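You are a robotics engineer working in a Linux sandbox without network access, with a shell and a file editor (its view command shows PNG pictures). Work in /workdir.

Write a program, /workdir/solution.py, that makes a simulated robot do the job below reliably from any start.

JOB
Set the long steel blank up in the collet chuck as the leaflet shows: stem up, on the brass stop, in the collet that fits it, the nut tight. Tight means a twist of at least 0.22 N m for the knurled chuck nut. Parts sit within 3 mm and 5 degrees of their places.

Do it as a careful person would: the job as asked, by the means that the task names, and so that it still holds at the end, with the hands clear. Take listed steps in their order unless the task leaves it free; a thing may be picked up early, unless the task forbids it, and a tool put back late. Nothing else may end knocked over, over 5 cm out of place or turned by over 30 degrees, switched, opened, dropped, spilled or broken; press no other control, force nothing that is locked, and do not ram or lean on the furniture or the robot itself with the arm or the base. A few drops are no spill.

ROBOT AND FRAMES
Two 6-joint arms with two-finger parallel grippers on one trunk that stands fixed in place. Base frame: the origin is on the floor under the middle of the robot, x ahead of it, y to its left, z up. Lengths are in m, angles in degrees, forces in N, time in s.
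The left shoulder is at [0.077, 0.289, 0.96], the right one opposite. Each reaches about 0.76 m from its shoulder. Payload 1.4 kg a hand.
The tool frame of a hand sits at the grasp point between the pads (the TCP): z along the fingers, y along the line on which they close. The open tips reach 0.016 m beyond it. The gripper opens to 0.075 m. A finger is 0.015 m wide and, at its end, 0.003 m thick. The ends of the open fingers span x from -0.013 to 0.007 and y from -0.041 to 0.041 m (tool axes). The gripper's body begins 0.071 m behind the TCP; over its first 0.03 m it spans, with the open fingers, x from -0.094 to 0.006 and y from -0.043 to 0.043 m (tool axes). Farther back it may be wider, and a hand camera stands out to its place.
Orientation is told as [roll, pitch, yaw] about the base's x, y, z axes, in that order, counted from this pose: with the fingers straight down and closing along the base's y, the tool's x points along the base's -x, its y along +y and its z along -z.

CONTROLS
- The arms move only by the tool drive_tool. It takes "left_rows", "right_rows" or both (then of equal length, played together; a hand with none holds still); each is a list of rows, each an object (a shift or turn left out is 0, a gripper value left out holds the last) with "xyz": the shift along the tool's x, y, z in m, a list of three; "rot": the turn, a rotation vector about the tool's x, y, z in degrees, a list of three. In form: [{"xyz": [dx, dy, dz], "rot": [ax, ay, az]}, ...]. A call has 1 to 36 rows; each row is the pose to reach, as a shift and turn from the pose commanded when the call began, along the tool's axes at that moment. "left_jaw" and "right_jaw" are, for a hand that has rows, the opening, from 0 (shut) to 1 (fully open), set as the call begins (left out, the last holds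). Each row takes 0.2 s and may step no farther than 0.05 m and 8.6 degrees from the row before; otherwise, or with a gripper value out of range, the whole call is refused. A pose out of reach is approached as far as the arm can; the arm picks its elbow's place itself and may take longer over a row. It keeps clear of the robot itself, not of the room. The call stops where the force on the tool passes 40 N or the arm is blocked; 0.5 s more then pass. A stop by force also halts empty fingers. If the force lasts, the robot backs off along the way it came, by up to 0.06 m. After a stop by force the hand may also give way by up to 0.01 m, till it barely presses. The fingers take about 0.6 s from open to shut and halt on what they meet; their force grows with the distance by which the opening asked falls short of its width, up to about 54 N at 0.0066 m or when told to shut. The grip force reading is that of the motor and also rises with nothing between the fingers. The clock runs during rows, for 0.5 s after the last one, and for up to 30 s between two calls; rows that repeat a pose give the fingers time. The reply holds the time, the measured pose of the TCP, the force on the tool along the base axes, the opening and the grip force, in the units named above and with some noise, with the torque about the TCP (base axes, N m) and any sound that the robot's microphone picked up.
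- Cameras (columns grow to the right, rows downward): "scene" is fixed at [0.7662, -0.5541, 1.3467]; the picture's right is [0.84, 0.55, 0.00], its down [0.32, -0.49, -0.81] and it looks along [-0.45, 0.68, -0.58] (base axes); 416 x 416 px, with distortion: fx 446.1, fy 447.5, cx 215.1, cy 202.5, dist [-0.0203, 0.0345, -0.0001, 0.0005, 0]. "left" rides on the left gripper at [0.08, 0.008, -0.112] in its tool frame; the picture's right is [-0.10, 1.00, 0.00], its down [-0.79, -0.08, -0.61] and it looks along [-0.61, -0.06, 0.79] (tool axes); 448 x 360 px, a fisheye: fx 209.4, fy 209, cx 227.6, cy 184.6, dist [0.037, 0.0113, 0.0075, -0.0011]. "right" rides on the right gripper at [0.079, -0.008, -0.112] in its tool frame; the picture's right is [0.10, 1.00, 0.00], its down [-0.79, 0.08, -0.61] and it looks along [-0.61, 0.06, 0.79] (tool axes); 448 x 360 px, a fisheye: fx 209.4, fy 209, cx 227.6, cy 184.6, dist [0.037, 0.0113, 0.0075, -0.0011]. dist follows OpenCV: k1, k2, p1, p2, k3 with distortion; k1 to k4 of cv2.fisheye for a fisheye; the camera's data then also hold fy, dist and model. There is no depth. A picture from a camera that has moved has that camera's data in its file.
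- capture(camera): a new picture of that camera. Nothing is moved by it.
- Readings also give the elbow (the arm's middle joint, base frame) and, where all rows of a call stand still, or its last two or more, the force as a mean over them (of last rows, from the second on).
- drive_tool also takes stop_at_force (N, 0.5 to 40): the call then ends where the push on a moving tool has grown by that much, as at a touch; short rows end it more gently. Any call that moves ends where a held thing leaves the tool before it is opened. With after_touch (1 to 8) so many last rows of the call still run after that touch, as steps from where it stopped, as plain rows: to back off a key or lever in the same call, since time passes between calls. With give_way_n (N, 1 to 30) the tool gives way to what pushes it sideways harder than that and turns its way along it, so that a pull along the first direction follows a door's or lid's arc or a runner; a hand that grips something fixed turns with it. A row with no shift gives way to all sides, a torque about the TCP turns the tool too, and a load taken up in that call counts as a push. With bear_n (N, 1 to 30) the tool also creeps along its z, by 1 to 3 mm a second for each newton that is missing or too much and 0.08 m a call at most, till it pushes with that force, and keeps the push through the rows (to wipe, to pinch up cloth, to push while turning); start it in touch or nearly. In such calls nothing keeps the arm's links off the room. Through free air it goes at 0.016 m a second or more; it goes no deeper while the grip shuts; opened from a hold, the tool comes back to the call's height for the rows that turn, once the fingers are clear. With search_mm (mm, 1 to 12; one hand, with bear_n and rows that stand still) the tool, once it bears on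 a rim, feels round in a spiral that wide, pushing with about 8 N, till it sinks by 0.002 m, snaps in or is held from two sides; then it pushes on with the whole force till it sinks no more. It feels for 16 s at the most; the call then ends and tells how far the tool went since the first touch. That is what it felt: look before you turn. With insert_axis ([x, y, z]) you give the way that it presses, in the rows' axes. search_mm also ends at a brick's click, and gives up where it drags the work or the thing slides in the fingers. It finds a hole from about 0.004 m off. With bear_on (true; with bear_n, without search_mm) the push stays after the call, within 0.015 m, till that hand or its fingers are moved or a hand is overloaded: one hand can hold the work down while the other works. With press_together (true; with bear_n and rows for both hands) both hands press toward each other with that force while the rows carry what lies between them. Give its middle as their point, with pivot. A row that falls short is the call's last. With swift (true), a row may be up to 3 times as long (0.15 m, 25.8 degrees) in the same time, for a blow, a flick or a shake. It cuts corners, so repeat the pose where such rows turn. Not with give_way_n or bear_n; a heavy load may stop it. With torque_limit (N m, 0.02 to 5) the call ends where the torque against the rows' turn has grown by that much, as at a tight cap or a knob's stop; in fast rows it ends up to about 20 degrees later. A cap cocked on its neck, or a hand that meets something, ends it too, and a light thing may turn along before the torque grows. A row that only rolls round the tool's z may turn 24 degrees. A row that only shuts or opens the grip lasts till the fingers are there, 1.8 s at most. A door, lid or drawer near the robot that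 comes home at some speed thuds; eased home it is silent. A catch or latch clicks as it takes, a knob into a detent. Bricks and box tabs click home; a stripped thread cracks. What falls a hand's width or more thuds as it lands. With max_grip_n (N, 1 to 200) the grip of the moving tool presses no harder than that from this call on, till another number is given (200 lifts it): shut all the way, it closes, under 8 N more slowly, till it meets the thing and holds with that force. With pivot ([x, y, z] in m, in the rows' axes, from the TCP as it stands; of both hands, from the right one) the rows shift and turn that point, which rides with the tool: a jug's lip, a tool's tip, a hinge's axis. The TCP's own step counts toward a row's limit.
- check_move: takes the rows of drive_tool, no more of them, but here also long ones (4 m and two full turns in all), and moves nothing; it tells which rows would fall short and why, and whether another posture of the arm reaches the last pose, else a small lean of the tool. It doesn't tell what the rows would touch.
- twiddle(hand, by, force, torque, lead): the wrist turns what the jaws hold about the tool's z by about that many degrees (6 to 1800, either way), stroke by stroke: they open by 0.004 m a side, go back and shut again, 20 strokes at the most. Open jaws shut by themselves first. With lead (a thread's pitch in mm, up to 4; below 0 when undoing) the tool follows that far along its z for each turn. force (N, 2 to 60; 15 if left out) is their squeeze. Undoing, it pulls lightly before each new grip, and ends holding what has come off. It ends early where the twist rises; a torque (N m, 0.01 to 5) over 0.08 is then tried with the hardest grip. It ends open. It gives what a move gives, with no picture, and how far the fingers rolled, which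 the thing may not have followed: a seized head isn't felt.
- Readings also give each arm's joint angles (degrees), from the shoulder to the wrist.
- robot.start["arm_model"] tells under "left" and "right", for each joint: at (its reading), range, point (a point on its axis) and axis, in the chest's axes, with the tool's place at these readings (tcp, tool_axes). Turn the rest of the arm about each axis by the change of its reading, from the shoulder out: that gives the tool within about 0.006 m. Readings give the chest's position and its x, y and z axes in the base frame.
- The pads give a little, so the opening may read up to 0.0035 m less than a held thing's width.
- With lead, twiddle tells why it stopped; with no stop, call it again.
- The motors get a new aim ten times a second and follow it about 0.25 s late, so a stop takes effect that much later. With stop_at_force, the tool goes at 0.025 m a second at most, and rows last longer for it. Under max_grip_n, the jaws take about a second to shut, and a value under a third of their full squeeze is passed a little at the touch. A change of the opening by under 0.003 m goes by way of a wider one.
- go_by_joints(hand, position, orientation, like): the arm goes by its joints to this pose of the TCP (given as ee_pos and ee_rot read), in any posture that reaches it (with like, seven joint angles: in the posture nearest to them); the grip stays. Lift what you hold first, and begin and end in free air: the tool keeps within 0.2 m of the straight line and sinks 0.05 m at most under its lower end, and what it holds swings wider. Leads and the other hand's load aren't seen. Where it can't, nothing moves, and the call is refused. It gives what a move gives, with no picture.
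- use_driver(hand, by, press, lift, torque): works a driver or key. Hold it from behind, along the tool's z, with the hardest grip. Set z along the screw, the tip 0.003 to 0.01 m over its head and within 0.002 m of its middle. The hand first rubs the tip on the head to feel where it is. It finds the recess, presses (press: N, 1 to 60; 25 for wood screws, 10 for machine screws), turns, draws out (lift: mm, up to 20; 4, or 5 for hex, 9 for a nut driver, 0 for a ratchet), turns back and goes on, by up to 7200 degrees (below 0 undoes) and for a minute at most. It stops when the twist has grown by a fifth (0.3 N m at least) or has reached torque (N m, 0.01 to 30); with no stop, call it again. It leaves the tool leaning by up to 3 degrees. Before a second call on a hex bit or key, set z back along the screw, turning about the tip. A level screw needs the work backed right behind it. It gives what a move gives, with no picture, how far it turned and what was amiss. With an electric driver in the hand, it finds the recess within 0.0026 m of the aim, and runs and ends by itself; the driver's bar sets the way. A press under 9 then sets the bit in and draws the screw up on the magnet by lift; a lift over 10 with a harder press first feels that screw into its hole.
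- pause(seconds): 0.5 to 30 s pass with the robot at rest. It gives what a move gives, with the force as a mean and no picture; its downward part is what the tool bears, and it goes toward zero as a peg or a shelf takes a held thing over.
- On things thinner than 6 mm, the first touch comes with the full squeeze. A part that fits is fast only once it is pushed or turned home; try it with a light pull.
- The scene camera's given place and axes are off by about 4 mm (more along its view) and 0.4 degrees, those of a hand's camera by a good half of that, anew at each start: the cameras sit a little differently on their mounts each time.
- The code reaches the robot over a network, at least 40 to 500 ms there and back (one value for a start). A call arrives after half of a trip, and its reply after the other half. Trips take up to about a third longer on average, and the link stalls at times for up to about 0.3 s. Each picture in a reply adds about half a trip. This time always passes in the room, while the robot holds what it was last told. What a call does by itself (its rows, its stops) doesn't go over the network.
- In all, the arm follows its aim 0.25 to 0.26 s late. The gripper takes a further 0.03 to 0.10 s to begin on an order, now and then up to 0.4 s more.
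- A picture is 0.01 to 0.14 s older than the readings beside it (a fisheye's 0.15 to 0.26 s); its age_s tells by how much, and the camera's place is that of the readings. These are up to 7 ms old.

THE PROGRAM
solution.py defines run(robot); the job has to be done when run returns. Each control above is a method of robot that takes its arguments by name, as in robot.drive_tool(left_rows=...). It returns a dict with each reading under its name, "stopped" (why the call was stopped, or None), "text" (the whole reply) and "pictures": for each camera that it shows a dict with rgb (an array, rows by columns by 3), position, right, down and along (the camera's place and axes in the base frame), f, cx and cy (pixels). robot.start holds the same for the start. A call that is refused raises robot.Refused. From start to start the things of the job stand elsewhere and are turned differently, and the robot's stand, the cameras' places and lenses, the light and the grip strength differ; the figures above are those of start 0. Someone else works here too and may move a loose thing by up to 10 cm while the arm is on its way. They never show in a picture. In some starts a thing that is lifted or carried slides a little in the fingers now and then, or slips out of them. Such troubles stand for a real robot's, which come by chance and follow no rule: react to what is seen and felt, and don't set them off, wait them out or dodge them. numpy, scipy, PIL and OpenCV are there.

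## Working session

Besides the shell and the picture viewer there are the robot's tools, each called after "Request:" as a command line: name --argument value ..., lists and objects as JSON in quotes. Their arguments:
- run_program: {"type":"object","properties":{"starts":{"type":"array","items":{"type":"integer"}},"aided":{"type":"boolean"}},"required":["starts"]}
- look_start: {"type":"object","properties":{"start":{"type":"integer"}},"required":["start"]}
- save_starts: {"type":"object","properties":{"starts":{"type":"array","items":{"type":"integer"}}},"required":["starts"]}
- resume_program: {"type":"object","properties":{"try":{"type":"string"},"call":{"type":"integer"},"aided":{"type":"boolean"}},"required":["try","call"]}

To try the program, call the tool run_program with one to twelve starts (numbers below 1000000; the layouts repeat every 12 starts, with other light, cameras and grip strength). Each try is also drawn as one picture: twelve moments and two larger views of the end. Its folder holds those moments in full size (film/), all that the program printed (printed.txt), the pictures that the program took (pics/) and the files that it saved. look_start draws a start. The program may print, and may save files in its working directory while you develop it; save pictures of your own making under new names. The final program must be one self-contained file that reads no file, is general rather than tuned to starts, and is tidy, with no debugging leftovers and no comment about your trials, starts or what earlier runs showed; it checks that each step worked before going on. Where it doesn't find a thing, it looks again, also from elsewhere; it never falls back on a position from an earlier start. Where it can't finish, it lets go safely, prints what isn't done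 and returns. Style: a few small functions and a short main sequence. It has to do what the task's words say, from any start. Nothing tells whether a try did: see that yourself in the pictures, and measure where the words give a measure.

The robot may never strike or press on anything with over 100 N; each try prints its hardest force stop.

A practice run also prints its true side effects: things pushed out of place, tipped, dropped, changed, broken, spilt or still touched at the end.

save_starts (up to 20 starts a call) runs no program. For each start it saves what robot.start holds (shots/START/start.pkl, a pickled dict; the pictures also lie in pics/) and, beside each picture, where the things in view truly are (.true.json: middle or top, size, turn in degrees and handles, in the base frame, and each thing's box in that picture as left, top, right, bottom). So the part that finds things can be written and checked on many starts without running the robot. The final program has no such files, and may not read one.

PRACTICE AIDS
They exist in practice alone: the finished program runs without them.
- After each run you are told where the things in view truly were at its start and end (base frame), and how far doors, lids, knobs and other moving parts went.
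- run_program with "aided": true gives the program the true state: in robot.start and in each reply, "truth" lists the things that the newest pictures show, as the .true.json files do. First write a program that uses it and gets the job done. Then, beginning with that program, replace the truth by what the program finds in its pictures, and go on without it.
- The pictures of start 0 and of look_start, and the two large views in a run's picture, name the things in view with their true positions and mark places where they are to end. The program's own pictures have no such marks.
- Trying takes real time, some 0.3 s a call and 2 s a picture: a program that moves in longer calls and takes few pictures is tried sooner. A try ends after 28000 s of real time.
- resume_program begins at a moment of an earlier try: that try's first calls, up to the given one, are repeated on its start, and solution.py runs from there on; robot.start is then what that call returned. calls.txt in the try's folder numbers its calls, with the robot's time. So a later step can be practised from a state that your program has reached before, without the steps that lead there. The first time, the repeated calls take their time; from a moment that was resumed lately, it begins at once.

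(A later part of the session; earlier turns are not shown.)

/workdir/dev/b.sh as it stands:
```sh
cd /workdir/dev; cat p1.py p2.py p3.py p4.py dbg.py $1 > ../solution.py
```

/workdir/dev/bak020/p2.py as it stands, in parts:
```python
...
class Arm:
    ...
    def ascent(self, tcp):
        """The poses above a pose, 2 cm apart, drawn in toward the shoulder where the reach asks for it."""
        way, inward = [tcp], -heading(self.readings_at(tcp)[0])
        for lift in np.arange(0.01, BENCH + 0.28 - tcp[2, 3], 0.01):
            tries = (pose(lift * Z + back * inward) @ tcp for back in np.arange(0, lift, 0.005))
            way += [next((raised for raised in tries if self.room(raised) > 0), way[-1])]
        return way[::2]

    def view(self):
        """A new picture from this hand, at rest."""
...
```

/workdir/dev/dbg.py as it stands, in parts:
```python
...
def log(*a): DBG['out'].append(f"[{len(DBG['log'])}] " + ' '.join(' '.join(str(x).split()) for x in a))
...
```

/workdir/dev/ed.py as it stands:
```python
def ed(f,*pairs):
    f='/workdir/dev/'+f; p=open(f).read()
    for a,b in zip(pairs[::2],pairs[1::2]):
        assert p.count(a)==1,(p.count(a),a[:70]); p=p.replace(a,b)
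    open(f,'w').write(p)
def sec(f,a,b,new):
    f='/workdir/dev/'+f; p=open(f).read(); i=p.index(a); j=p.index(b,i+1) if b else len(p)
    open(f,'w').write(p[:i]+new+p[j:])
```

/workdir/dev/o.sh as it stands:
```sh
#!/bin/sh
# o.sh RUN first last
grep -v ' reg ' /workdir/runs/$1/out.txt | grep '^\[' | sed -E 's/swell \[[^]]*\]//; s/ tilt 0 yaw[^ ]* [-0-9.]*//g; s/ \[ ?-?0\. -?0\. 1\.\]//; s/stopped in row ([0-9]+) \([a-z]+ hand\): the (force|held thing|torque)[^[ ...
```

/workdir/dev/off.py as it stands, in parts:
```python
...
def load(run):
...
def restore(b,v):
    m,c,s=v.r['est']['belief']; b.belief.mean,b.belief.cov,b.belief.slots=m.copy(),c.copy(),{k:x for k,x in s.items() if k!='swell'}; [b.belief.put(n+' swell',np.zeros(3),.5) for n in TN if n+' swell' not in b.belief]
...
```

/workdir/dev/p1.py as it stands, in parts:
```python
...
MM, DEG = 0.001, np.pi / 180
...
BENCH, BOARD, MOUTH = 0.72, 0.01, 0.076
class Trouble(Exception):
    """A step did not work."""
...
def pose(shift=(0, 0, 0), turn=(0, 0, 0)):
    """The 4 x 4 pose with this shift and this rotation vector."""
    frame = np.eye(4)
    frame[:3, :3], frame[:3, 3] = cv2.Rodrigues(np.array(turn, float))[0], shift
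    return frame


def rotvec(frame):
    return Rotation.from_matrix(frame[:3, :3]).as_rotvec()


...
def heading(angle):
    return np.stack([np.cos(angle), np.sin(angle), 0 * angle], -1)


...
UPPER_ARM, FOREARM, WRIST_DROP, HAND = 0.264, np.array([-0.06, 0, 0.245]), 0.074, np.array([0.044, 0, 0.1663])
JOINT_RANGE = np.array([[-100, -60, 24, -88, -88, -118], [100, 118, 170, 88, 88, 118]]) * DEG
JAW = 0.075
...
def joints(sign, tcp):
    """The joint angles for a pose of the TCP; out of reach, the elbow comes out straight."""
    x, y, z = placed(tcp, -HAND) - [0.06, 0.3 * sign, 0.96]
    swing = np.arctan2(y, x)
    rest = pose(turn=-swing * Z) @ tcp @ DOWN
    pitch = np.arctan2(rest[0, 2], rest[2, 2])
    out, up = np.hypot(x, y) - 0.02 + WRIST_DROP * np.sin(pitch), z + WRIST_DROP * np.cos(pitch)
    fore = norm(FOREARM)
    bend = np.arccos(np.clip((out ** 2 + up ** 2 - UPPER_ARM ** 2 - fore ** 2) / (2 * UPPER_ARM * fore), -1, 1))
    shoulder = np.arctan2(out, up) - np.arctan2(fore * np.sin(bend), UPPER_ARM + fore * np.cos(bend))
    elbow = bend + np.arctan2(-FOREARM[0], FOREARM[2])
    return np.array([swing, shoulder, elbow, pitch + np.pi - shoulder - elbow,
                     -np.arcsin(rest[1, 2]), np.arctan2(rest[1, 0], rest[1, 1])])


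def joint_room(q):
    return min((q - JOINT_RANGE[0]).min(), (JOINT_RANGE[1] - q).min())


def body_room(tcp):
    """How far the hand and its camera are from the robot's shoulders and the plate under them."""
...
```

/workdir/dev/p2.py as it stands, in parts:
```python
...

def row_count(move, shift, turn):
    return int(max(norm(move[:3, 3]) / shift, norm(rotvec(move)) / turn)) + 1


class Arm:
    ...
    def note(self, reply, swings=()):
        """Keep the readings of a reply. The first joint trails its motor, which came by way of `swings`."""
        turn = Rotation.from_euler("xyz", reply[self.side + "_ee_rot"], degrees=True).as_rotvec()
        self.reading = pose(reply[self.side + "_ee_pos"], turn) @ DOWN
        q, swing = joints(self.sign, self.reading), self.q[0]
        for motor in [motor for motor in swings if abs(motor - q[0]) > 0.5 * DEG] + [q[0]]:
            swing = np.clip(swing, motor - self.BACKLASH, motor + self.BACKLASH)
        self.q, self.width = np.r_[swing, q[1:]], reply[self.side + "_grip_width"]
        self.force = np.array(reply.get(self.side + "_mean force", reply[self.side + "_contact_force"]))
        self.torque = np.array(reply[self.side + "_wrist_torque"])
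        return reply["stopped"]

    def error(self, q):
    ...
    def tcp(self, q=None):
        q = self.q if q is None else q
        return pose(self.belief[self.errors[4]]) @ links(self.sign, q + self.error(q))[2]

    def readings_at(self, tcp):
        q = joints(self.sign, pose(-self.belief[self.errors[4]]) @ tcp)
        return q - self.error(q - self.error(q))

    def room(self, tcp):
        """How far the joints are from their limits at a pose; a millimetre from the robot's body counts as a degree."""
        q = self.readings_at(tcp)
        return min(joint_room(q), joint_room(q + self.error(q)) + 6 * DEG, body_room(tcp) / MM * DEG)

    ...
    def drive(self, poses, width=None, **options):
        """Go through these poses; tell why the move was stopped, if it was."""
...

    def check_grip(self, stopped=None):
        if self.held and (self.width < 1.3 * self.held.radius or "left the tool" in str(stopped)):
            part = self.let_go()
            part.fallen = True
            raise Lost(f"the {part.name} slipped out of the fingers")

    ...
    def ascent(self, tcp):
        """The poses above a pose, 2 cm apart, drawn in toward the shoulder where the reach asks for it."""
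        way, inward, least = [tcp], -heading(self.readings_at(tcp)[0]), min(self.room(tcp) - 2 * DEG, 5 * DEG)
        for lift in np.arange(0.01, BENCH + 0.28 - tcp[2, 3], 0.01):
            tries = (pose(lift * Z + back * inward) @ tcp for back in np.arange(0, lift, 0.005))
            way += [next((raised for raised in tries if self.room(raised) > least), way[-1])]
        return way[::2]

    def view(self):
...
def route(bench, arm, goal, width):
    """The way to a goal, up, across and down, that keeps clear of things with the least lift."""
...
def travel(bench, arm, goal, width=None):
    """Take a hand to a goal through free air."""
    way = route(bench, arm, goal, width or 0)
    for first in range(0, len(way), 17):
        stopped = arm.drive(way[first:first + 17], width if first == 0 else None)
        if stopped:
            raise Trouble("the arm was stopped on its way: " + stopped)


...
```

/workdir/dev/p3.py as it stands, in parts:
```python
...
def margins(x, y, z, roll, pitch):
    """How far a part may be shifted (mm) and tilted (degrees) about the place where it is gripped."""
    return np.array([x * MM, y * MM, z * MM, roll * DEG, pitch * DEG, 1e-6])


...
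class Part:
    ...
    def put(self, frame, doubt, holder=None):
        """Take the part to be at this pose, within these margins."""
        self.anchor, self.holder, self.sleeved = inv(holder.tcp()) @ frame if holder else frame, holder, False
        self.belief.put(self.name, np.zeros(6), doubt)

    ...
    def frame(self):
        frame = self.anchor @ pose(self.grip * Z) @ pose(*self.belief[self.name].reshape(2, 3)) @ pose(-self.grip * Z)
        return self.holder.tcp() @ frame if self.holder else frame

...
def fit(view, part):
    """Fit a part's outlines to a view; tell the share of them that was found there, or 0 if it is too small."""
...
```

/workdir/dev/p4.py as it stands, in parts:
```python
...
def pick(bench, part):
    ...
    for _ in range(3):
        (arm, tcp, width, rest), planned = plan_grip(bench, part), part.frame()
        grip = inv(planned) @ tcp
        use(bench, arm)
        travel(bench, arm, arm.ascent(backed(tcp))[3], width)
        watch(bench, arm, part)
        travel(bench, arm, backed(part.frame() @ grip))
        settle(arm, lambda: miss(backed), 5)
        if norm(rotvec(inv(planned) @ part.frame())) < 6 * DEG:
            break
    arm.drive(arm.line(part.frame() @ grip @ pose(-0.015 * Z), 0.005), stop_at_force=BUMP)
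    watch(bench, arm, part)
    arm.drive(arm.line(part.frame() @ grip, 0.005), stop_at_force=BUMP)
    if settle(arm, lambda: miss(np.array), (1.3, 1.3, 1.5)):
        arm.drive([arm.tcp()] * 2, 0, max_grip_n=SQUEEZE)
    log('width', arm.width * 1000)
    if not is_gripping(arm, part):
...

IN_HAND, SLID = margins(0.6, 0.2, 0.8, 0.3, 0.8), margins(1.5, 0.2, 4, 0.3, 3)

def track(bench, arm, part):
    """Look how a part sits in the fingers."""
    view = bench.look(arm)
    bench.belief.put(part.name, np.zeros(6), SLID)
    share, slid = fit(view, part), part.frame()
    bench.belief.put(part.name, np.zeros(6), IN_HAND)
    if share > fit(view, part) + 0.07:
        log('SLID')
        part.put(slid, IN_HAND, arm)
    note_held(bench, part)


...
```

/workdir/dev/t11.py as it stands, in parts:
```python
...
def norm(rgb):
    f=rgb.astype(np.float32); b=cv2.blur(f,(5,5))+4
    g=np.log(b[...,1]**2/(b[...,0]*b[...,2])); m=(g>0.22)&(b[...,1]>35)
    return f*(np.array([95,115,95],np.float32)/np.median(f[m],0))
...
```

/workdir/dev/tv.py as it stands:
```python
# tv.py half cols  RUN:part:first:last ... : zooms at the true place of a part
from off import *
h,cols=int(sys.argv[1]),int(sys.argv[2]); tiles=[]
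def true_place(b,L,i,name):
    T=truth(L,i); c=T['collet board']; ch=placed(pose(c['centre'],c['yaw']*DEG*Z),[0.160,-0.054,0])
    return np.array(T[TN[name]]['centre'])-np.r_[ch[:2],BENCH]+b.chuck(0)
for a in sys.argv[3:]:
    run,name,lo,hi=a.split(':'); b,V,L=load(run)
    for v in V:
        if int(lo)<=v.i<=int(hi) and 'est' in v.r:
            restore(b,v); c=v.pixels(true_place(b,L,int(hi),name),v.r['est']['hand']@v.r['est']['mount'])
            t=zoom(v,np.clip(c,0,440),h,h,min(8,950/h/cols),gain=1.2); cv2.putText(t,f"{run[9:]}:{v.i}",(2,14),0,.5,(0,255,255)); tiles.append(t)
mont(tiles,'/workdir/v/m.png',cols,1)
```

```bash
cd /workdir/dev; python3 - <<'E'
from ed import *
ed('p2.py','''        return reply["stopped"]
''','''        return reply["stopped"] or OUT_OF_REACH * (OUT_OF_REACH in reply["text"])
''',
'''def row_count(move, shift, turn):''','''OUT_OF_REACH = "out of reach"


def row_count(move, shift, turn):''',
'''        way, inward, least = [tcp], -heading(self.readings_at(tcp)[0]), min(self.room(tcp) - 2 * DEG, 5 * DEG)
        for lift in np.arange(0.01, BENCH + 0.28 - tcp[2, 3], 0.01):
            tries = (pose(lift * Z + back * inward) @ tcp for back in np.arange(0, lift, 0.005))
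            way += [next((raised for raised in tries if self.room(raised) > least), way[-1])]
        return way[::2]
''','''        way, inward = [tcp], -heading(self.readings_at(tcp)[0])
        for lift in np.arange(0.01, BENCH + 0.28 - tcp[2, 3], 0.01):
            tries = [pose(0.01 * Z + back * inward) @ way[-1] for back in (0, 0.004, 0.008, 0.013, 0.021) if back < lift]
            raised = max(tries, key=lambda raised: round(min(self.room(raised) / DEG, 7)))
            way.append(raised if self.room(raised) > min(self.room(tcp) - DEG, 5 * DEG) else way[-1])
        return way[::2]
''',
'''    """Take a hand to a goal through free air."""
    way = route(bench, arm, goal, width or 0)
    for first in range(0, len(way), 17):
        stopped = arm.drive(way[first:first + 17], width if first == 0 else None)
        if stopped:
            raise Trouble("the arm was stopped on its way: " + stopped)
''','''    """Take a hand to a goal through free air; from where the arm falls short, the way is planned anew."""
    for _ in range(4):
        way, stopped = route(bench, arm, goal, width or 0), ""
        for first in range(0, len(way), 17):
            stopped = stopped or arm.drive(way[first:first + 17], width if first == 0 else None)
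        if stopped != OUT_OF_REACH:
            break
    if stopped:
        raise Trouble(f"the arm was stopped on its way ({stopped})")
''',
'''    def check_grip(self, stopped=None):
        if self.held and (self.width < 1.3 * self.held.radius or "left the tool" in str(stopped)):''','''    def check_grip(self, stopped=""):
        if self.held and (self.width < 1.3 * self.held.radius or "left the tool" in stopped):''')
ed('p4.py','''    share, slid = fit(view, part), part.frame()
    bench.belief.put(part.name, np.zeros(6), IN_HAND)
    if share > fit(view, part) + 0.07:''','''    share, slid, shift = fit(view, part), part.frame(), norm(bench.belief[part.name][:3])
    bench.belief.put(part.name, np.zeros(6), IN_HAND)
    if share > fit(view, part) + (0.07 if shift > 0.0025 else 0.2):''',
'margins(1.5, 0.2, 4, 0.3, 3)','margins(2, 0.2, 6, 0.3, 2.5)')
E
sh b.sh; python3 - <<'E'
import pickle
S,L=pickle.load(open('/workdir/runs/027_start33/log.pkl','rb')); print(S.keys()); print(S['stopped'], S['text'][:50])
E
cat > t44.py <<'E'
# old against new ascent on the poses at which pictures were taken
from off import *
import time
def old(self,tcp):
    way, inward, least = [tcp], -heading(self.readings_at(tcp)[0]), min(self.room(tcp) - 2 * DEG, 5 * DEG)
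    for lift in np.arange(0.01, BENCH + 0.28 - tcp[2, 3], 0.01):
        tries = (pose(lift * Z + back * inward) @ tcp for back in np.arange(0, lift, 0.005))
        way += [next((raised for raised in tries if self.room(raised) > least), way[-1])]
    return way[::2]
for run in sys.argv[1:]:
    b,V,L=load(run); t=0;n=0
    for v in V[::2]:
        if 'est' not in v.r: continue
        restore(b,v); tcp=v.r['est']['hand']; t0=time.time(); a=np.array(v.arm.ascent(tcp))[:,:3,3]; t+=time.time()-t0; n+=1; o=np.array(old(v.arm,tcp))[:,:3,3]
        if abs(a[-1,2]-o[-1,2])>0.012 or norm(a-o,axis=1).max()>0.012: print(run,v.i,round(v.arm.room(tcp)/DEG,1),((a[-1]-a[0])*1000).round(),((o[-1]-o[0])*1000).round(),round(norm(a-o,axis=1).max()*1000),round(a[-1,2],3))
    print(t/n)
E
python3 t44.py 027_start33 027_start35 027_start28 | head -60
```

```text
dict_keys(['stopped', 'text', 'clock', 'left_ee_pos', 'left_ee_rot', 'left_contact_force', 'left_wrist_torque', 'left_grip_width', 'left_grip_force', 'left_joint angles', 'left_elbow', 'right_ee_pos', 'right_ee_rot', 'right_contact_force', 'right_wrist_torque', 'right_grip_width', 'right_grip_force', 'right_joint angles', 'right_elbow', 'chest position', 'chest axes', 'truth', 'pictures', 'arm_model'])
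None clock: 0.0
left_ee_pos: [0.3082, 0.1291, 0.9682]
l
027_start33 12 8.3 [-120.   89.  120.] [-76.  57. 100.] 58 0.985
027_start33 32 3.3 [-66.  55. 120.] [-54.  45. 120.] 16 0.981
027_start33 38 -6.0 [-169.   98.  200.] [-91.  53. 200.] 90 0.999
027_start33 44 -8.0 [-187.  108.  200.] [-87.  50. 200.] 116 1.0
027_start33 50 -10.2 [-161.   94.  200.] [-78.  45. 200.] 97 0.997
027_start33 56 -10.2 [-166.   97.  200.] [-82.  48. 200.] 97 0.998
027_start33 69 13.7 [-138.   86.  240.] [-127.   79.  240.] 13 0.991
027_start33 78 8.6 [-124.   79.  120.] [-76.  48. 100.] 60 0.995
027_start33 86 25.5 [-51.  29. 120.] [-39.  22. 120.] 14 0.995
027_start33 97 11.8 [-87. -72. 120.] [-77. -64. 120.] 13 0.983
027_start33 200 23.4 [-72.  35. 120.] [-63.  31. 120.] 13 0.987
027_start33 206 40.8 [-61.  30. 210.] [-85.  42. 220.] 29 0.987
027_start33 212 43.1 [-72.  36. 230.] [-99.  49. 240.] 32 0.989
027_start33 235 39.1 [-12.   6. 190.] [-32.  15. 200.] 24 0.981
027_start33 262 34.3 [-12.   6. 190.] [-36.  18. 200.] 29 0.981
027_start33 279 33.2 [-77.  43. 200.] [-66.  36. 200.] 13 0.989
027_start33 333 -3.7 [-167. -115.  220.] [-90. -63. 220.] 93 0.999
027_start33 339 -4.0 [-148. -106.  240.] [-81. -58. 240.] 82 0.991
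027_start33 345 -9.8 [-123.  -91.  240.] [-60. -45. 240.] 78 0.981
027_start33 351 -7.9 [-147. -109.  260.] [-72. -54. 260.] 93 0.997
027_start33 357 -8.1 [-156. -117.  260.] [-76. -57. 260.] 100 0.997
027_start33 367 -10.0 [ -76. -119.  180.] [-35. -55. 180.] 76 0.987
027_start33 373 -9.7 [ -74. -114.  180.] [-35. -55. 180.] 71 0.987
027_start33 379 -9.8 [ -74. -114.  180.] [-35. -55. 180.] 71 0.986
027_start33 385 -9.8 [ -74. -114.  180.] [-35. -55. 180.] 71 0.986
027_start33 393 -8.8 [ -69. -117.  200.] [-33. -56. 200.] 71 0.983
027_start33 399 -4.0 [ -87. -146.  220.] [-46. -77. 220.] 80 1.0
027_start33 405 -4.9 [ -81. -135.  220.] [-46. -77. 220.] 67 0.999
027_start33 411 -7.9 [ -84. -142.  220.] [-41. -69. 220.] 85 0.999
027_start33 419 15.2 [ -61. -113.  220.] [ -54. -101.  220.] 13 0.99
027_start33 425 -4.0 [ -69. -127.  220.] [-36. -66. 220.] 70 0.982
027_start33 431 -9.6 [ -69. -128.  220.] [-29. -53. 220.] 85 0.983
027_start33 437 -9.5 [ -66. -123.  220.] [-28. -53. 220.] 80 0.983
027_start33 451 -7.3 [ -62. -121.  240.] [-28. -53. 240.] 76 0.987
027_start33 457 -9.0 [ -62. -121.  240.] [-25. -49. 240.] 81 0.987
027_start33 463 -7.4 [ -62. -121.  240.] [-27. -53. 240.] 76 0.988
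0.01570200564256355
027_start35 54 25.2 [-81.  42. 160.] [-66.  35. 160.] 16 0.995
027_start35 65 10.5 [-94.  30. 120.] [-81.  26. 120.] 14 0.984
027_start35 71 10.1 [-131.   42.  220.] [-114.   36.  220.] 17 0.995
027_start35 85 -5.9 [-121.   40.  200.] [-71.  23. 200.] 52 0.983
027_start35 263 19.9 [-114.   50.  180.] [-101.   44.  180.] 15 0.992
027_start35 299 19.9 [-114.   51.  180.] [-100.   45.  180.] 15 0.99
027_start35 311 19.9 [-114.   51.  180.] [-100.   45.  180.] 15 0.991
0.014008852151724009
027_start28 11 8.2 [-126.   46.  120.] [-94.  34. 110.] 35 0.983
027_start28 25 17.1 [-98.  46. 140.] [-86.  41. 140.] 13 1.0
027_start28 184 17.4 [-70.  28. 100.] [-56.  22. 100.] 15 0.999
027_start28 213 23.0 [-105.   33.  170.] [-124.   39.  180.] 22 0.983
027_start28 225 23.5 [-133.   41.  180.] [-124.   39.  180.] 12 0.992
027_start28 237 24.5 [-116.   36.  180.] [-110.   34.  180.] 13 0.99
027_start28 253 24.5 [-124.   39.  180.] [-110.   34.  180.] 15 0.989
0.013760042190551759
```

```bash
cd /workdir/dev; grep -n 'OUT_OF_REACH' p2.py | head; grep -n 'shift > 0.0025' p4.py; python3 - <<'E'
from ed import *
ed('p1.py','''def joint_room(q):
    return min((q - JOINT_RANGE[0]).min(), (JOINT_RANGE[1] - q).min())
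''','''def joint_room(q):
    """How far the joints are from their limits; a millimetre of reach that is left counts as a degree."""
    reach = (UPPER_ARM + norm(FOREARM)) * (1 - np.cos((q[2] - STRAIGHT) / 2)) - 0.002
    return min((q - JOINT_RANGE[0]).min(), (JOINT_RANGE[1] - q).min(), reach / MM * DEG)
''','''    elbow = bend + np.arctan2(-FOREARM[0], FOREARM[2])
''','''    elbow = bend + STRAIGHT
''','''JOINT_RANGE = np''','''STRAIGHT = np.arctan2(-FOREARM[0], FOREARM[2])
JOINT_RANGE = np''')
ed('p4.py','''        if norm(rotvec(inv(planned) @ part.frame())) < 6 * DEG:''','''        if norm(rotvec(inv(planned) @ part.frame())) < 6 * DEG and arm.room(part.frame() @ grip) > 0:''')
E
sh b.sh; cat t39.py; python3 t39.py 027_start33:323:collet 027_start33:32:stop 027_start35:54:stop 027_start28:113:blank 026_start16:238:blank 2>&1 | cut -c1-200
```

```text
5:OUT_OF_REACH = "out of reach"
41:        return reply["stopped"] or OUT_OF_REACH * (OUT_OF_REACH in reply["text"])
232:        if stopped != OUT_OF_REACH:
212:    if share > fit(view, part) + (0.07 if shift > 0.0025 else 0.2):
from t36 import *
import time
for a in sys.argv[1:]:
    run,call,name=a.split(':'); b,V,L,v=setup(run,int(call))
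    part=[p for p in b.loose if p.name==name][0]; b.loose=b.loose[b.loose.index(part):]
    part.put([f for f in v.r['fits'] if f[0]==name][-1][1],LOOSE); t=time.time(); S.DBG['out']=['']
    try: plan_grip(b,part)
    except Trouble as e: print(e,{(a.side,l):round(c[0],1) for (a,l),c in holds(b,part,part.frame()).items()},len(free_spots(b,part)))
    print(a,S.DBG['out'][-1][9:].replace('array',''),round(time.time()-t,1),flush=True)
027_start33:323:collet collet right -45 [5.93 2.39] [36.7 78.54 33.8 66.45 37.44 85.18] roll 0 spare 18  2.3
027_start33:32:stop stop left 0 [0.26 0.01] [-32.34 63.45 60.69 44.26 2.95 -11.6 ] roll 8 spare 18  3.3
027_start35:54:stop stop left 5 [2.22 0. ] [-27.77 57.09 52.05 63.8 -1.53 -0.5 ] roll 0 spare 18  2.8
Traceback (most recent call last):
  File "/workdir/dev/t39.py", line 6, in <module>
    part.put([f for f in v.r['fits'] if f[0]==name][-1][1],LOOSE); t=time.time(); S.DBG['out']=['']
                         ~~~^^^^^^^^
KeyError: 'fits'
```

```bash
cd /workdir/dev; sh o.sh 027_start33 32 35 | grep ' stop' | tail -14 | cut -c1-120; grep -h 'fit_views' ../runs/027*/out.txt | grep '^\[3[0-9]\]' | awk '{print $3,$NF}' | sort | uniq -c;  python3 t39.py 026_start16:238:blank | cut -c1-400
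```

```text
[32] fit_views stop [1. 0.68 0.64 0.54 0.55 0.57 0.55 0. ] False
[32] fit stop 1.0 mid [502. 45.3 736.1] d [ 0.5 -0.6 0.8 -6.5 -14.8]  stop:[494. 47. 735.]
[32] fit stop 0.68 mid [502.8 45. 732.9] d [ 1.1 -1. -2.5 -5.4 -16.5]  stop:[494. 47. 735.]
[32] fit stop 0.64 mid [502.1 45.8 734.1] d [ 0.4 -0.3 -1.2 -5.4 -16.3]  stop:[494. 47. 735.]
[32] fit stop 0.58 mid [501.7 46.6 734.4] d [ 0. 0.4 -1. -4.5 -15.8]  stop:[494. 47. 735.]
[32] fit stop 0.55 mid [501.1 46.7 734.6] d [ -0.5 0.6 -0.7 -4.5 -15.2]  stop:[494. 47. 735.]
[32] fit stop 0.52 mid [501.8 47.5 734. ] d [ 0.4 1.3 -1.2 -4.4 -14.3]  stop:[494. 47. 735.]
[32] fit stop 0.5 mid [500.8 46.3 734.7] d [ -0.6 0.2 -0.6 -4.4 -13.8]  stop:[494. 47. 735.]
[32] conform stop 45.1 [ -0.6 0.2 -0.6 -4.4 -13.8]
[32] fit_views stop [1. 0.68 0.64 0.58 0.55 0.52 0.5 0. ] False
[32] locate stop 0.63 [500.8 46.3 734.7] [-0.24 0.08 0.97] stop:[494. 47. 735.]
[32] plan stop left 0 [0.27 0. ] [-31.55 63.43 59.83 45.09 2.8 -2.21] roll 5 spare 18 
[35] fit stop 0.92 mid [498.9 46.6 734.6] d [-1.5 0.3 -0.5 -3.6 -6.7]  stop:[494. 47. 735.]
[35] conform stop 6.7 [-1.5 0.3 -0.5 -3.6 -6.7]
     36 blank True
     24 collet True
      3 nut False
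     27 nut True
      3 stop False
     22 stop True
the blank is out of reach {('left', 115): np.float64(4.0), ('left', 125): np.float64(5.3), ('left', 130): np.float64(11.4), ('left', 135): np.float64(6.3), ('left', 140): np.float64(13.5)} 1
026_start16:238:blank  2.0
```

```bash
cd /workdir/dev; python3 tv.py 30 8 027_start33:stop:7:32; python3 - <<'E'
import cv2
m=cv2.imread('/workdir/v/m.png'); print(m.shape); cv2.imwrite('/workdir/v/m.png',cv2.resize(m,None,fx=.7,fy=.7,interpolation=cv2.INTER_AREA))
E
```

```text
(238, 1904, 3)
```

View /workdir/v/m.png

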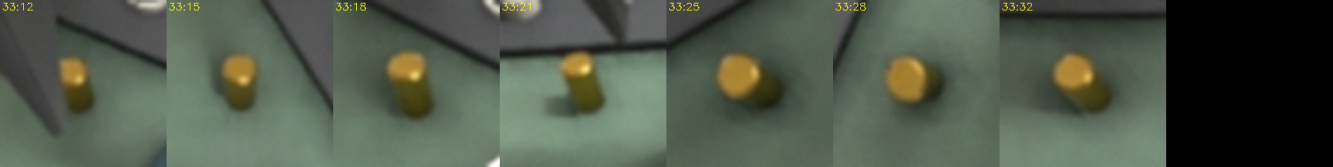

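```bash
cd /workdir/runs; for d in 027*; do echo "$d $(grep -c '] stroke [0-9-]' $d/out.txt) total $(grep '] stroke [0-9-]' $d/out.txt | awk '{s+=$3} END{print s}') $(grep 'stroke plan' $d/out.txt | cut -d' ' -f4,6-)"; grep '] stroke [0-9-]' $d/out.txt | tail -3 | sed -E 's/stroke //' | cut -c1-130; done
```

```text
027_start25 8 total 1110 left [390 246]
[245] 144 66.9 0.041 [] [0.15 0.24 0.11] [ 4.8 -4.4 0.6]
[251] 143 66.2 0.0416 [] [-0.03 -0.4 0.05] [-7. 5.9 0. ]
[261] 108 65.9 0.0402 [0.26 0.38 0.54 0.52] [-0.15 -0.22 0.52] [-1.3 3. -1. ]
027_start26 8 total 1112 left [390 246]
[243] 143 67.0 0.0409 [] [0.1 0.06 0.07] [ 3.4 -3.5 0. ]
[249] 142 66.8 0.0413 [] [-0.16 -0.32 0.06] [-2.5 3.4 0.4]
[259] 111 66.4 0.0406 [0.15 0.36 0.51 0.46] [-0.18 -0.03 0.46] [-0.2 5.1 0.6]
027_start27 9 total 1175 left [390 246]
[259] 143 66.4 0.0407 [] [-0.16 -0.35 0.04] [-1.1 1.5 -0.4]
[265] 142 65.7 0.0413 [] [0.23 0.28 0.3 ] [ 6.1 -6. 0.5]
[277] 32 65.1 0.0404 [0.19 0.24 0.31 0.35 0.34 0.41] [-0.13 -0.19 0.41] [-6. 4.8 0.6]
027_start28 8 total 1109 left [414 270]
[233] 143 66.8 0.0414 [] [-0.17 -0.1 0.08] [ 3.5 -3. 2.9]
[239] 144 66.3 0.0416 [] [0.01 0.42 0.1 ] [ 7.4 -4. 3.4]
[249] 107 65.5 0.0401 [0.17 0.42 0.48 0.59] [-0.17 0.27 0.59] [ 4.7 -1.2 0.6]
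027_start29 8 total 1120 left [390 246]
[229] 144 67.1 0.0407 [] [-0.06 -0.13 -0.06] [-3.9 4.7 0.6]
[235] 143 66.6 0.0411 [] [-0.08 -0.29 0.06] [-5.2 5.2 0.5]
[246] 118 65.6 0.0402 [0.12 0.32 0.38 0.53 0.6 ] [-0.17 -0.11 0.6 ] [-0.4 3.4 -0.6]
027_start30 9 total 1177 left [432 288]
[297] 144 67.2 0.0408 [] [-0.11 0.34 0.04] [ 5.1 -0.5 1.2]
[303] 141 66.3 0.0412 [] [ 0.04 -0.3 0.24] [ 0.8 -0.7 0. ]
[317] 32 65.4 0.0405 [0.13 0.24 0.23 0.28 0.3 0.37 0.44 0.45] [0.01 0.19 0.45] [1.6 1.4 1.7]
027_start31 8 total 1107 left [390 246]
[258] 143 66.9 0.0412 [] [0.1 0.16 0.05] [ 3.8 -3.5 1. ]
[264] 143 66.3 0.0403 [] [ 0.11 -0.16 0.04] [ 2.6 -3.7 0.7]
[274] 105 65.8 0.0407 [0.28 0.45 0.52 0.63] [-0.1 -0.15 0.63] [1. 0.6 0. ]
027_start32 8 total 1108 left [390 246]
[240] 143 67.9 0.0403 [] [-0.3 -0.51 0.06] [-2. 2.1 -1.2]
[246] 143 67.3 0.0408 [] [0.28 0.36 0.06] [ 4.4 -6.2 1.6]
[257] 106 66.7 0.0415 [0.08 0.28 0.41 0.4 0.38] [-0.08 -0.03 0.38] [ 2.4 -1.4 0.7]
027_start33 0 total  
027_start34 9 total 1176 right [474 330]
[246] 143 65.0 0.0414 [] [-0.01 -0.16 0. ] [-6.9 -2.6 -0.5]
[252] 142 64.1 0.0402 [] [-0.1 -0.24 0.07] [1.5 1.7 1.7]
[264] 29 63.8 0.0413 [0.21 0.26 0.33 0.39 0.35 0.39] [-0.09 0.33 0.39] [-1.9 -3.1 -0.7]
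027_start35 9 total 1177 left [378 234]
[301] 143 66.6 0.0405 [] [-0.05 0.03 0.05] [ 5. -1.7 0.3]
[307] 142 66.3 0.0412 [] [-0.22 -0.19 0.24] [ 1.4 -1. 1.5]
[319] 32 65.4 0.0403 [0.18 0.28 0.36 0.33 0.39 0.44] [0.05 0.13 0.44] [-4.5 2.7 1. ]
027_start36 9 total 1188 left [390 246]
[237] 143 66.9 0.0407 [] [-0.23 -0.31 0.02] [-4.1 2.5 2.2]
[243] 142 66.7 0.0408 [] [0.08 0.3 0.32] [ 5.8 -5.3 -0.6]
[255] 45 66.1 0.0404 [0.13 0.24 0.33 0.4 0.38 0.46] [0.17 0.03 0.46] [ 3.1 -2. 2.6]
```

```bash
cd /workdir/runs; grep -ho "heard[^']*'" 02*/out.txt | sed -E 's/[0-9.]+/N/g' | sort | uniq -c | sort -rn | head; cd ..; sh dev/b.sh
```

```text
     50 heard: thud'
      1 heard: thud, thud'
```

Request:
run_program --starts '[33,37,38,39,40,41,42,43,44,45,46,47]' --aided true

```text
start 33: the program ran to its end; ended at 785 s after 370 calls; force stops 0; side effects: none; picture: runs/028_start33/film.png
truly, at the start (base frame, m): depth stop middle [0.494, 0.047, 0.735], turned -75.0 degrees; red-ringed collet middle [0.395, 0.13, 0.738], turned 58.0 degrees; long steel blank middle [0.587, 0.038, 0.772], turned -43.0 degrees; knurled chuck nut middle [0.685, -0.032, 0.733], turned 93.0 degrees; yellow-ringed collet middle [0.277, 0.117, 0.748], turned -45.0 degrees; blue-ringed collet middle [0.364, 0.204, 0.748], turned -45.0 degrees; collet board middle [0.32, 0.16, 0.729], turned -45.0 degrees; collet chuck leaflet middle [0.598, 0.213, 0.867], turned -44.0 degrees; round nozzle middle [0.574, -0.185, 0.746], turned -45.0 degrees; chuck parts board middle [0.542, -0.01, 0.732], turned -43.0 degrees; coolant valve fitting middle [0.634, -0.125, 0.759], turned -45.0 degrees; two-way branch middle [0.625, -0.236, 0.752], turned -45.0 degrees; hose board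 middle [0.631, -0.179, 0.73], turned -45.0 degrees; short hose piece middle [0.689, -0.173, 0.751], turned -45.0 degrees
truly, at the end (base frame, m): red-ringed collet middle [0.395, 0.009, 0.788], turned -3.0 degrees; long steel blank middle [0.396, 0.077, 0.736], turned -38.0 degrees; knurled chuck nut middle [0.685, -0.032, 0.733], turned 93.0 degrees; blue-ringed collet middle [0.364, 0.204, 0.748], turned -45.0 degrees; yellow-ringed collet middle [0.277, 0.117, 0.748], turned -45.0 degrees; collet board middle [0.32, 0.16, 0.729], turned -45.0 degrees
the stop is not where it was
the blank is not where it was
the blank is not where it was
the blank is not where it was
the blank is not where it was
the blank is not where it was
the blank is not where it was
the blank is not where it was
the blank is not where it was
Stopped, since the blank could not be brought to the chuck. Not done: the blank is not on the chuck, the nut is not on the chuck, the nut is not tight.

start 37: the program ran to its end; ended at 706 s after 363 calls; force stops 0; side effects: none; picture: runs/028_start37/film.png
truly, at the start (base frame, m): depth stop middle [0.46, 0.155, 0.735], turned 83.0 degrees; red-ringed collet middle [0.499, 0.024, 0.738], turned 103.0 degrees; long steel blank middle [0.602, -0.036, 0.772], turned -47.0 degrees; knurled chuck nut middle [0.577, 0.071, 0.733], turned -178.0 degrees; blue-ringed collet middle [0.364, 0.204, 0.748], turned -45.0 degrees; yellow-ringed collet middle [0.277, 0.117, 0.748], turned -45.0 degrees; collet board middle [0.32, 0.16, 0.729], turned -45.0 degrees; collet chuck leaflet middle [0.601, 0.215, 0.867], turned -45.0 degrees; chuck parts board middle [0.554, -0.081, 0.732], turned -47.0 degrees; round nozzle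 middle [0.574, -0.185, 0.746], turned -45.0 degrees
truly, at the end (base frame, m): long steel blank middle [0.396, 0.009, 0.812], turned -38.0 degrees; knurled chuck nut middle [0.395, 0.009, 0.796], turned 85.0 degrees; blue-ringed collet middle [0.364, 0.204, 0.748], turned -45.0 degrees; yellow-ringed collet middle [0.277, 0.117, 0.748], turned -45.0 degrees; collet board middle [0.32, 0.16, 0.729], turned -45.0 degrees
the collet is not where it was
the collet slipped out of the fingers
the collet is not where it was
The nut went down by 3.9 mm and bore 0.43 N m.

start 38: the program ran to its end; ended at 484 s after 285 calls; force stops 0; side effects: none; picture: runs/028_start38/film.png
truly, at the start (base frame, m): depth stop middle [0.395, -0.088, 0.735], turned -100.0 degrees; red-ringed collet middle [0.499, -0.007, 0.738], turned -52.0 degrees; long steel blank middle [0.622, 0.001, 0.772], turned -41.0 degrees; knurled chuck nut middle [0.488, 0.144, 0.733], turned -172.0 degrees; yellow-ringed collet middle [0.276, 0.117, 0.748], turned -45.0 degrees; blue-ringed collet middle [0.364, 0.204, 0.748], turned -45.0 degrees; collet board middle [0.32, 0.161, 0.729], turned -45.0 degrees; collet chuck leaflet middle [0.606, 0.218, 0.867], turned -46.0 degrees; round nozzle middle [0.574, -0.185, 0.746], turned -45.0 degrees; chuck parts board middle [0.578, -0.049, 0.732], turned -41.0 degrees; coolant valve fitting middle [0.634, -0.125, 0.759], turned -45.0 degrees; two-way branch middle [0.625, -0.236, 0.752], turned -45.0 degrees; hose board middle [0.631, -0.179, 0.73], turned -45.0 degrees; short hose piece middle [0.689, -0.173, 0.751], turned -45.0 degrees
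truly, at the end (base frame, m): long steel blank middle [0.395, 0.01, 0.812], turned -45.0 degrees; knurled chuck nut middle [0.395, 0.009, 0.796], turned 142.0 degrees; blue-ringed collet middle [0.364, 0.204, 0.748], turned -45.0 degrees; yellow-ringed collet middle [0.276, 0.117, 0.748], turned -45.0 degrees; collet board middle [0.32, 0.161, 0.729], turned -45.0 degrees
The nut went down by 4.2 mm and bore 0.38 N m.

start 39: the program ran to its end; ended at 507 s after 271 calls; force stops 0; side effects: none; picture: runs/028_start39/film.png
truly, at the start (base frame, m): depth stop middle [0.69, -0.039, 0.735], turned 109.0 degrees; red-ringed collet middle [0.408, 0.145, 0.738], turned -157.0 degrees; long steel blank middle [0.593, -0.019, 0.772], turned -45.0 degrees; knurled chuck nut middle [0.503, 0.086, 0.733], turned 49.0 degrees; yellow-ringed collet middle [0.277, 0.117, 0.748], turned -45.0 degrees; blue-ringed collet middle [0.364, 0.204, 0.748], turned -45.0 degrees; collet board middle [0.32, 0.16, 0.729], turned -45.0 degrees; collet chuck leaflet middle [0.608, 0.178, 0.867], turned -47.0 degrees; chuck parts board middle [0.547, -0.066, 0.732], turned -45.0 degrees; round nozzle middle [0.574, -0.185, 0.746], turned -45.0 degrees; coolant valve fitting middle [0.634, -0.125, 0.759], turned -45.0 degrees; two-way branch middle [0.625, -0.236, 0.752], turned -45.0 degrees; hose board middle [0.631, -0.179, 0.73], turned -45.0 degrees
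truly, at the end (base frame, m): long steel blank middle [0.395, 0.009, 0.812], turned -34.0 degrees; knurled chuck nut middle [0.395, 0.009, 0.797], turned 54.0 degrees; blue-ringed collet middle [0.364, 0.204, 0.748], turned -45.0 degrees; collet board middle [0.32, 0.16, 0.729], turned -45.0 degrees; yellow-ringed collet middle [0.277, 0.117, 0.748], turned -45.0 degrees
The nut went down by 4.2 mm and bore 0.58 N m.

start 40: the program ran to its end; ended at 521 s after 282 calls; force stops 0; side effects: none; picture: runs/028_start40/film.png
truly, at the start (base frame, m): depth stop middle [0.571, 0.103, 0.735], turned 8.0 degrees; red-ringed collet middle [0.568, 0.183, 0.738], turned 120.0 degrees; long steel blank middle [0.624, -0.027, 0.772], turned -106.0 degrees; knurled chuck nut middle [0.433, 0.183, 0.738], turned 116.0 degrees; yellow-ringed collet middle [0.478, 0.287, 0.748], turned -90.0 degrees; round nozzle middle [0.475, -0.137, 0.746], turned -90.0 degrees; collet board middle [0.54, 0.287, 0.729], turned -90.0 degrees; two-way branch middle [0.475, -0.209, 0.752], turned -90.0 degrees; blue-ringed collet middle [0.602, 0.287, 0.748], turned -90.0 degrees; hose board middle [0.52, -0.173, 0.73], turned -90.0 degrees; coolant valve fitting middle [0.56, -0.137, 0.759], turned -90.0 degrees; chuck parts board middle [0.561, -0.009, 0.732], turned -106.0 degrees; short hose piece middle [0.565, -0.209, 0.751], turned -90.0 degrees; collet chuck leaflet middle [0.764, 0.122, 0.867], turned -87.0 degrees
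truly, at the end (base frame, m): long steel blank middle [0.486, 0.127, 0.812], turned -112.0 degrees; knurled chuck nut middle [0.486, 0.127, 0.796], turned -165.0 degrees; yellow-ringed collet middle [0.478, 0.287, 0.748], turned -90.0 degrees; two-way branch middle [0.475, -0.209, 0.752], turned -90.0 degrees
The nut went down by 5.0 mm and bore 0.35 N m.

start 41: the program ran to its end; ended at 498 s after 260 calls; force stops 0; side effects: none; picture: runs/028_start41/film.png
truly, at the start (base frame, m): depth stop middle [0.447, -0.056, 0.735], turned -14.0 degrees; red-ringed collet middle [0.407, 0.113, 0.738], turned -1.0 degrees; long steel blank middle [0.575, -0.02, 0.772], turned -40.0 degrees; knurled chuck nut middle [0.469, 0.085, 0.733], turned 123.0 degrees; yellow-ringed collet middle [0.276, 0.117, 0.748], turned -45.0 degrees; blue-ringed collet middle [0.364, 0.204, 0.748], turned -45.0 degrees; collet board middle [0.32, 0.161, 0.729], turned -45.0 degrees; collet chuck leaflet middle [0.623, 0.191, 0.867], turned -45.0 degrees; chuck parts board middle [0.532, -0.07, 0.732], turned -40.0 degrees; round nozzle middle [0.574, -0.185, 0.746], turned -45.0 degrees
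truly, at the end (base frame, m): long steel blank middle [0.396, 0.009, 0.812], turned -38.0 degrees; knurled chuck nut middle [0.395, 0.009, 0.796], turned 41.0 degrees; blue-ringed collet middle [0.364, 0.204, 0.748], turned -45.0 degrees; collet board middle [0.32, 0.161, 0.729], turned -45.0 degrees; yellow-ringed collet middle [0.276, 0.117, 0.748], turned -45.0 degrees
The nut went down by 4.7 mm and bore 0.48 N m.

start 42: the program ran to its end; ended at 414 s after 222 calls; force stops 0; side effects: none; picture: runs/028_start42/film.png
truly, at the start (base frame, m): depth stop middle [0.423, 0.444, 0.735], turned 109.0 degrees; red-ringed collet middle [0.427, 0.238, 0.738], turned -17.0 degrees; long steel blank middle [0.573, 0.371, 0.772], turned -38.0 degrees; knurled chuck nut middle [0.266, 0.356, 0.733], turned -51.0 degrees; yellow-ringed collet middle [0.241, 0.435, 0.748], turned -45.0 degrees; blue-ringed collet middle [0.329, 0.522, 0.748], turned -45.0 degrees; collet board middle [0.285, 0.479, 0.729], turned -45.0 degrees; collet chuck leaflet middle [0.565, 0.533, 0.867], turned -45.0 degrees; chuck parts board middle [0.533, 0.318, 0.732], turned -38.0 degrees; round nozzle middle [0.539, 0.133, 0.746], turned -45.0 degrees; two-way branch middle [0.59, 0.082, 0.752], turned -45.0 degrees; coolant valve fitting middle [0.599, 0.193, 0.759], turned -45.0 degrees; hose board middle [0.596, 0.139, 0.73], turned -45.0 degrees
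truly, at the end (base frame, m): long steel blank middle [0.36, 0.327, 0.812], turned 42.0 degrees; knurled chuck nut middle [0.36, 0.327, 0.797], turned 163.0 degrees; yellow-ringed collet middle [0.241, 0.435, 0.748], turned -45.0 degrees; collet board middle [0.285, 0.479, 0.729], turned -45.0 degrees; blue-ringed collet middle [0.329, 0.522, 0.748], turned -45.0 degrees; collet chuck leaflet middle [0.565, 0.533, 0.867], turned -45.0 degrees; chuck parts board middle [0.533, 0.318, 0.732], turned -38.0 degrees
The nut went down by 3.6 mm and bore 0.62 N m.

start 43: the program ran to its end; ended at 1150 s after 420 calls; force stops 0; side effects: none; picture: runs/028_start43/film.png
truly, at the start (base frame, m): depth stop middle [0.373, -0.068, 0.735], turned -21.0 degrees; red-ringed collet middle [0.425, 0.209, 0.738], turned -24.0 degrees; long steel blank middle [0.599, -0.009, 0.772], turned -50.0 degrees; knurled chuck nut middle [0.473, 0.155, 0.733], turned -70.0 degrees; yellow-ringed collet middle [0.277, 0.117, 0.748], turned -45.0 degrees; blue-ringed collet middle [0.364, 0.204, 0.748], turned -45.0 degrees; collet board middle [0.32, 0.16, 0.729], turned -45.0 degrees; collet chuck leaflet middle [0.609, 0.198, 0.867], turned -46.0 degrees; chuck parts board middle [0.548, -0.052, 0.732], turned -50.0 degrees; round nozzle middle [0.574, -0.185, 0.746], turned -45.0 degrees
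truly, at the end (base frame, m): red-ringed collet middle [0.396, 0.009, 0.788], turned -18.0 degrees; long steel blank middle [0.396, 0.009, 0.812], turned -40.0 degrees; knurled chuck nut middle [0.473, 0.155, 0.733], turned -70.0 degrees; blue-ringed collet middle [0.364, 0.204, 0.748], turned -45.0 degrees; collet board middle [0.32, 0.16, 0.729], turned -45.0 degrees; yellow-ringed collet middle [0.277, 0.117, 0.748], turned -45.0 degrees
the blank is not where it was
the blank is not where it was
Stopped, since the blank was not found. Not done: the blank is not on the chuck, the nut is not on the chuck, the nut is not tight.

start 44: the program ran to its end; ended at 749 s after 382 calls; force stops 0; side effects: none; picture: runs/028_start44/film.png
truly, at the start (base frame, m): depth stop middle [0.338, 0.073, 0.735], turned 33.0 degrees; red-ringed collet middle [0.634, 0.027, 0.738], turned -115.0 degrees; long steel blank middle [0.563, -0.018, 0.772], turned -48.0 degrees; knurled chuck nut middle [0.506, 0.132, 0.733], turned 42.0 degrees; blue-ringed collet middle [0.364, 0.204, 0.748], turned -45.0 degrees; yellow-ringed collet middle [0.276, 0.117, 0.748], turned -45.0 degrees; collet board middle [0.32, 0.161, 0.729], turned -45.0 degrees; collet chuck leaflet middle [0.601, 0.215, 0.867], turned -45.0 degrees; chuck parts board middle [0.514, -0.062, 0.732], turned -48.0 degrees; round nozzle middle [0.574, -0.185, 0.746], turned -45.0 degrees; coolant valve fitting middle [0.634, -0.125, 0.759], turned -45.0 degrees; two-way branch middle [0.625, -0.236, 0.752], turned -45.0 degrees; hose board middle [0.631, -0.179, 0.73], turned -45.0 degrees; short hose piece middle [0.689, -0.173, 0.751], turned -45.0 degrees
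truly, at the end (base frame, m): long steel blank middle [0.395, 0.009, 0.812], turned -38.0 degrees; knurled chuck nut middle [0.395, 0.009, 0.797], turned 14.0 degrees; blue-ringed collet middle [0.364, 0.204, 0.748], turned -45.0 degrees; collet board middle [0.32, 0.161, 0.729], turned -45.0 degrees; yellow-ringed collet middle [0.276, 0.117, 0.748], turned -45.0 degrees
the collet slipped out of the fingers
the collet is not where it was
the collet is not where it was
The nut went down by 4.4 mm and bore 0.43 N m.

start 45: the program ran to its end; ended at 462 s after 275 calls; force stops 0; side effects: none; picture: runs/028_start45/film.png
truly, at the start (base frame, m): depth stop middle [0.494, 0.047, 0.735], turned -75.0 degrees; red-ringed collet middle [0.395, 0.13, 0.738], turned 58.0 degrees; long steel blank middle [0.587, 0.039, 0.772], turned -43.0 degrees; knurled chuck nut middle [0.685, -0.032, 0.733], turned 93.0 degrees; yellow-ringed collet middle [0.276, 0.117, 0.748], turned -45.0 degrees; blue-ringed collet middle [0.364, 0.204, 0.748], turned -45.0 degrees; collet board middle [0.32, 0.161, 0.729], turned -45.0 degrees; chuck parts board middle [0.542, -0.01, 0.732], turned -43.0 degrees; round nozzle middle [0.574, -0.185, 0.746], turned -45.0 degrees; collet chuck leaflet middle [0.598, 0.213, 0.867], turned -44.0 degrees; coolant valve fitting middle [0.634, -0.125, 0.759], turned -45.0 degrees; two-way branch middle [0.625, -0.236, 0.752], turned -45.0 degrees; hose board middle [0.631, -0.179, 0.73], turned -45.0 degrees; short hose piece middle [0.689, -0.173, 0.751], turned -45.0 degrees
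truly, at the end (base frame, m): red-ringed collet middle [0.395, 0.01, 0.788], turned -3.0 degrees; long steel blank middle [0.395, 0.01, 0.812], turned -54.0 degrees; knurled chuck nut middle [0.395, 0.009, 0.797], turned 90.0 degrees; blue-ringed collet middle [0.364, 0.204, 0.748], turned -45.0 degrees; collet board middle [0.32, 0.161, 0.729], turned -45.0 degrees; yellow-ringed collet middle [0.276, 0.117, 0.748], turned -45.0 degrees
the stop is not where it was
The nut went down by 4.5 mm and bore 0.55 N m.

start 46: the program ran to its end; ended at 462 s after 274 calls; force stops 0; side effects: none; picture: runs/028_start46/film.png
truly, at the start (base frame, m): depth stop middle [0.43, 0.167, 0.735], turned -132.0 degrees; red-ringed collet middle [0.479, 0.205, 0.738], turned -130.0 degrees; long steel blank middle [0.563, 0.055, 0.772], turned -25.0 degrees; knurled chuck nut middle [0.679, -0.024, 0.733], turned -113.0 degrees; blue-ringed collet middle [0.364, 0.204, 0.748], turned -45.0 degrees; yellow-ringed collet middle [0.277, 0.117, 0.748], turned -45.0 degrees; collet board middle [0.32, 0.16, 0.729], turned -45.0 degrees; collet chuck leaflet middle [0.601, 0.215, 0.867], turned -45.0 degrees; chuck parts board middle [0.535, -0.004, 0.732], turned -25.0 degrees; round nozzle middle [0.574, -0.185, 0.746], turned -45.0 degrees; coolant valve fitting middle [0.634, -0.125, 0.759], turned -45.0 degrees
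truly, at the end (base frame, m): red-ringed collet middle [0.396, 0.009, 0.788], turned -142.0 degrees; long steel blank middle [0.396, 0.009, 0.812], turned -42.0 degrees; knurled chuck nut middle [0.395, 0.009, 0.796], turned 176.0 degrees; blue-ringed collet middle [0.364, 0.204, 0.748], turned -45.0 degrees; yellow-ringed collet middle [0.277, 0.117, 0.748], turned -45.0 degrees; collet board middle [0.32, 0.16, 0.729], turned -45.0 degrees
The nut went down by 5.1 mm and bore 0.38 N m.

start 47: the program ran to its end; ended at 468 s after 270 calls; force stops 0; side effects: none; picture: runs/028_start47/film.png
truly, at the start (base frame, m): depth stop middle [0.487, 0.136, 0.735], turned -63.0 degrees; red-ringed collet middle [0.561, 0.156, 0.738], turned -172.0 degrees; long steel blank middle [0.654, -0.087, 0.772], turned -84.0 degrees; knurled chuck nut middle [0.604, 0.038, 0.733], turned -17.0 degrees; yellow-ringed collet middle [0.478, 0.237, 0.748], turned -90.0 degrees; round nozzle middle [0.475, -0.187, 0.746], turned -90.0 degrees; two-way branch middle [0.475, -0.259, 0.752], turned -90.0 degrees; collet board middle [0.54, 0.237, 0.729], turned -90.0 degrees; coolant valve fitting middle [0.56, -0.187, 0.759], turned -90.0 degrees; hose board middle [0.52, -0.223, 0.73], turned -90.0 degrees; blue-ringed collet middle [0.602, 0.237, 0.748], turned -90.0 degrees; chuck parts board middle [0.588, -0.094, 0.732], turned -84.0 degrees; short hose piece middle [0.565, -0.259, 0.751], turned -90.0 degrees
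truly, at the end (base frame, m): long steel blank middle [0.486, 0.077, 0.812], turned -72.0 degrees; knurled chuck nut middle [0.486, 0.077, 0.796], turned -98.0 degrees; two-way branch middle [0.475, -0.259, 0.752], turned -90.0 degrees; yellow-ringed collet middle [0.478, 0.237, 0.748], turned -90.0 degrees; round nozzle middle [0.475, -0.187, 0.746], turned -90.0 degrees
The nut went down by 4.6 mm and bore 0.39 N m.
```

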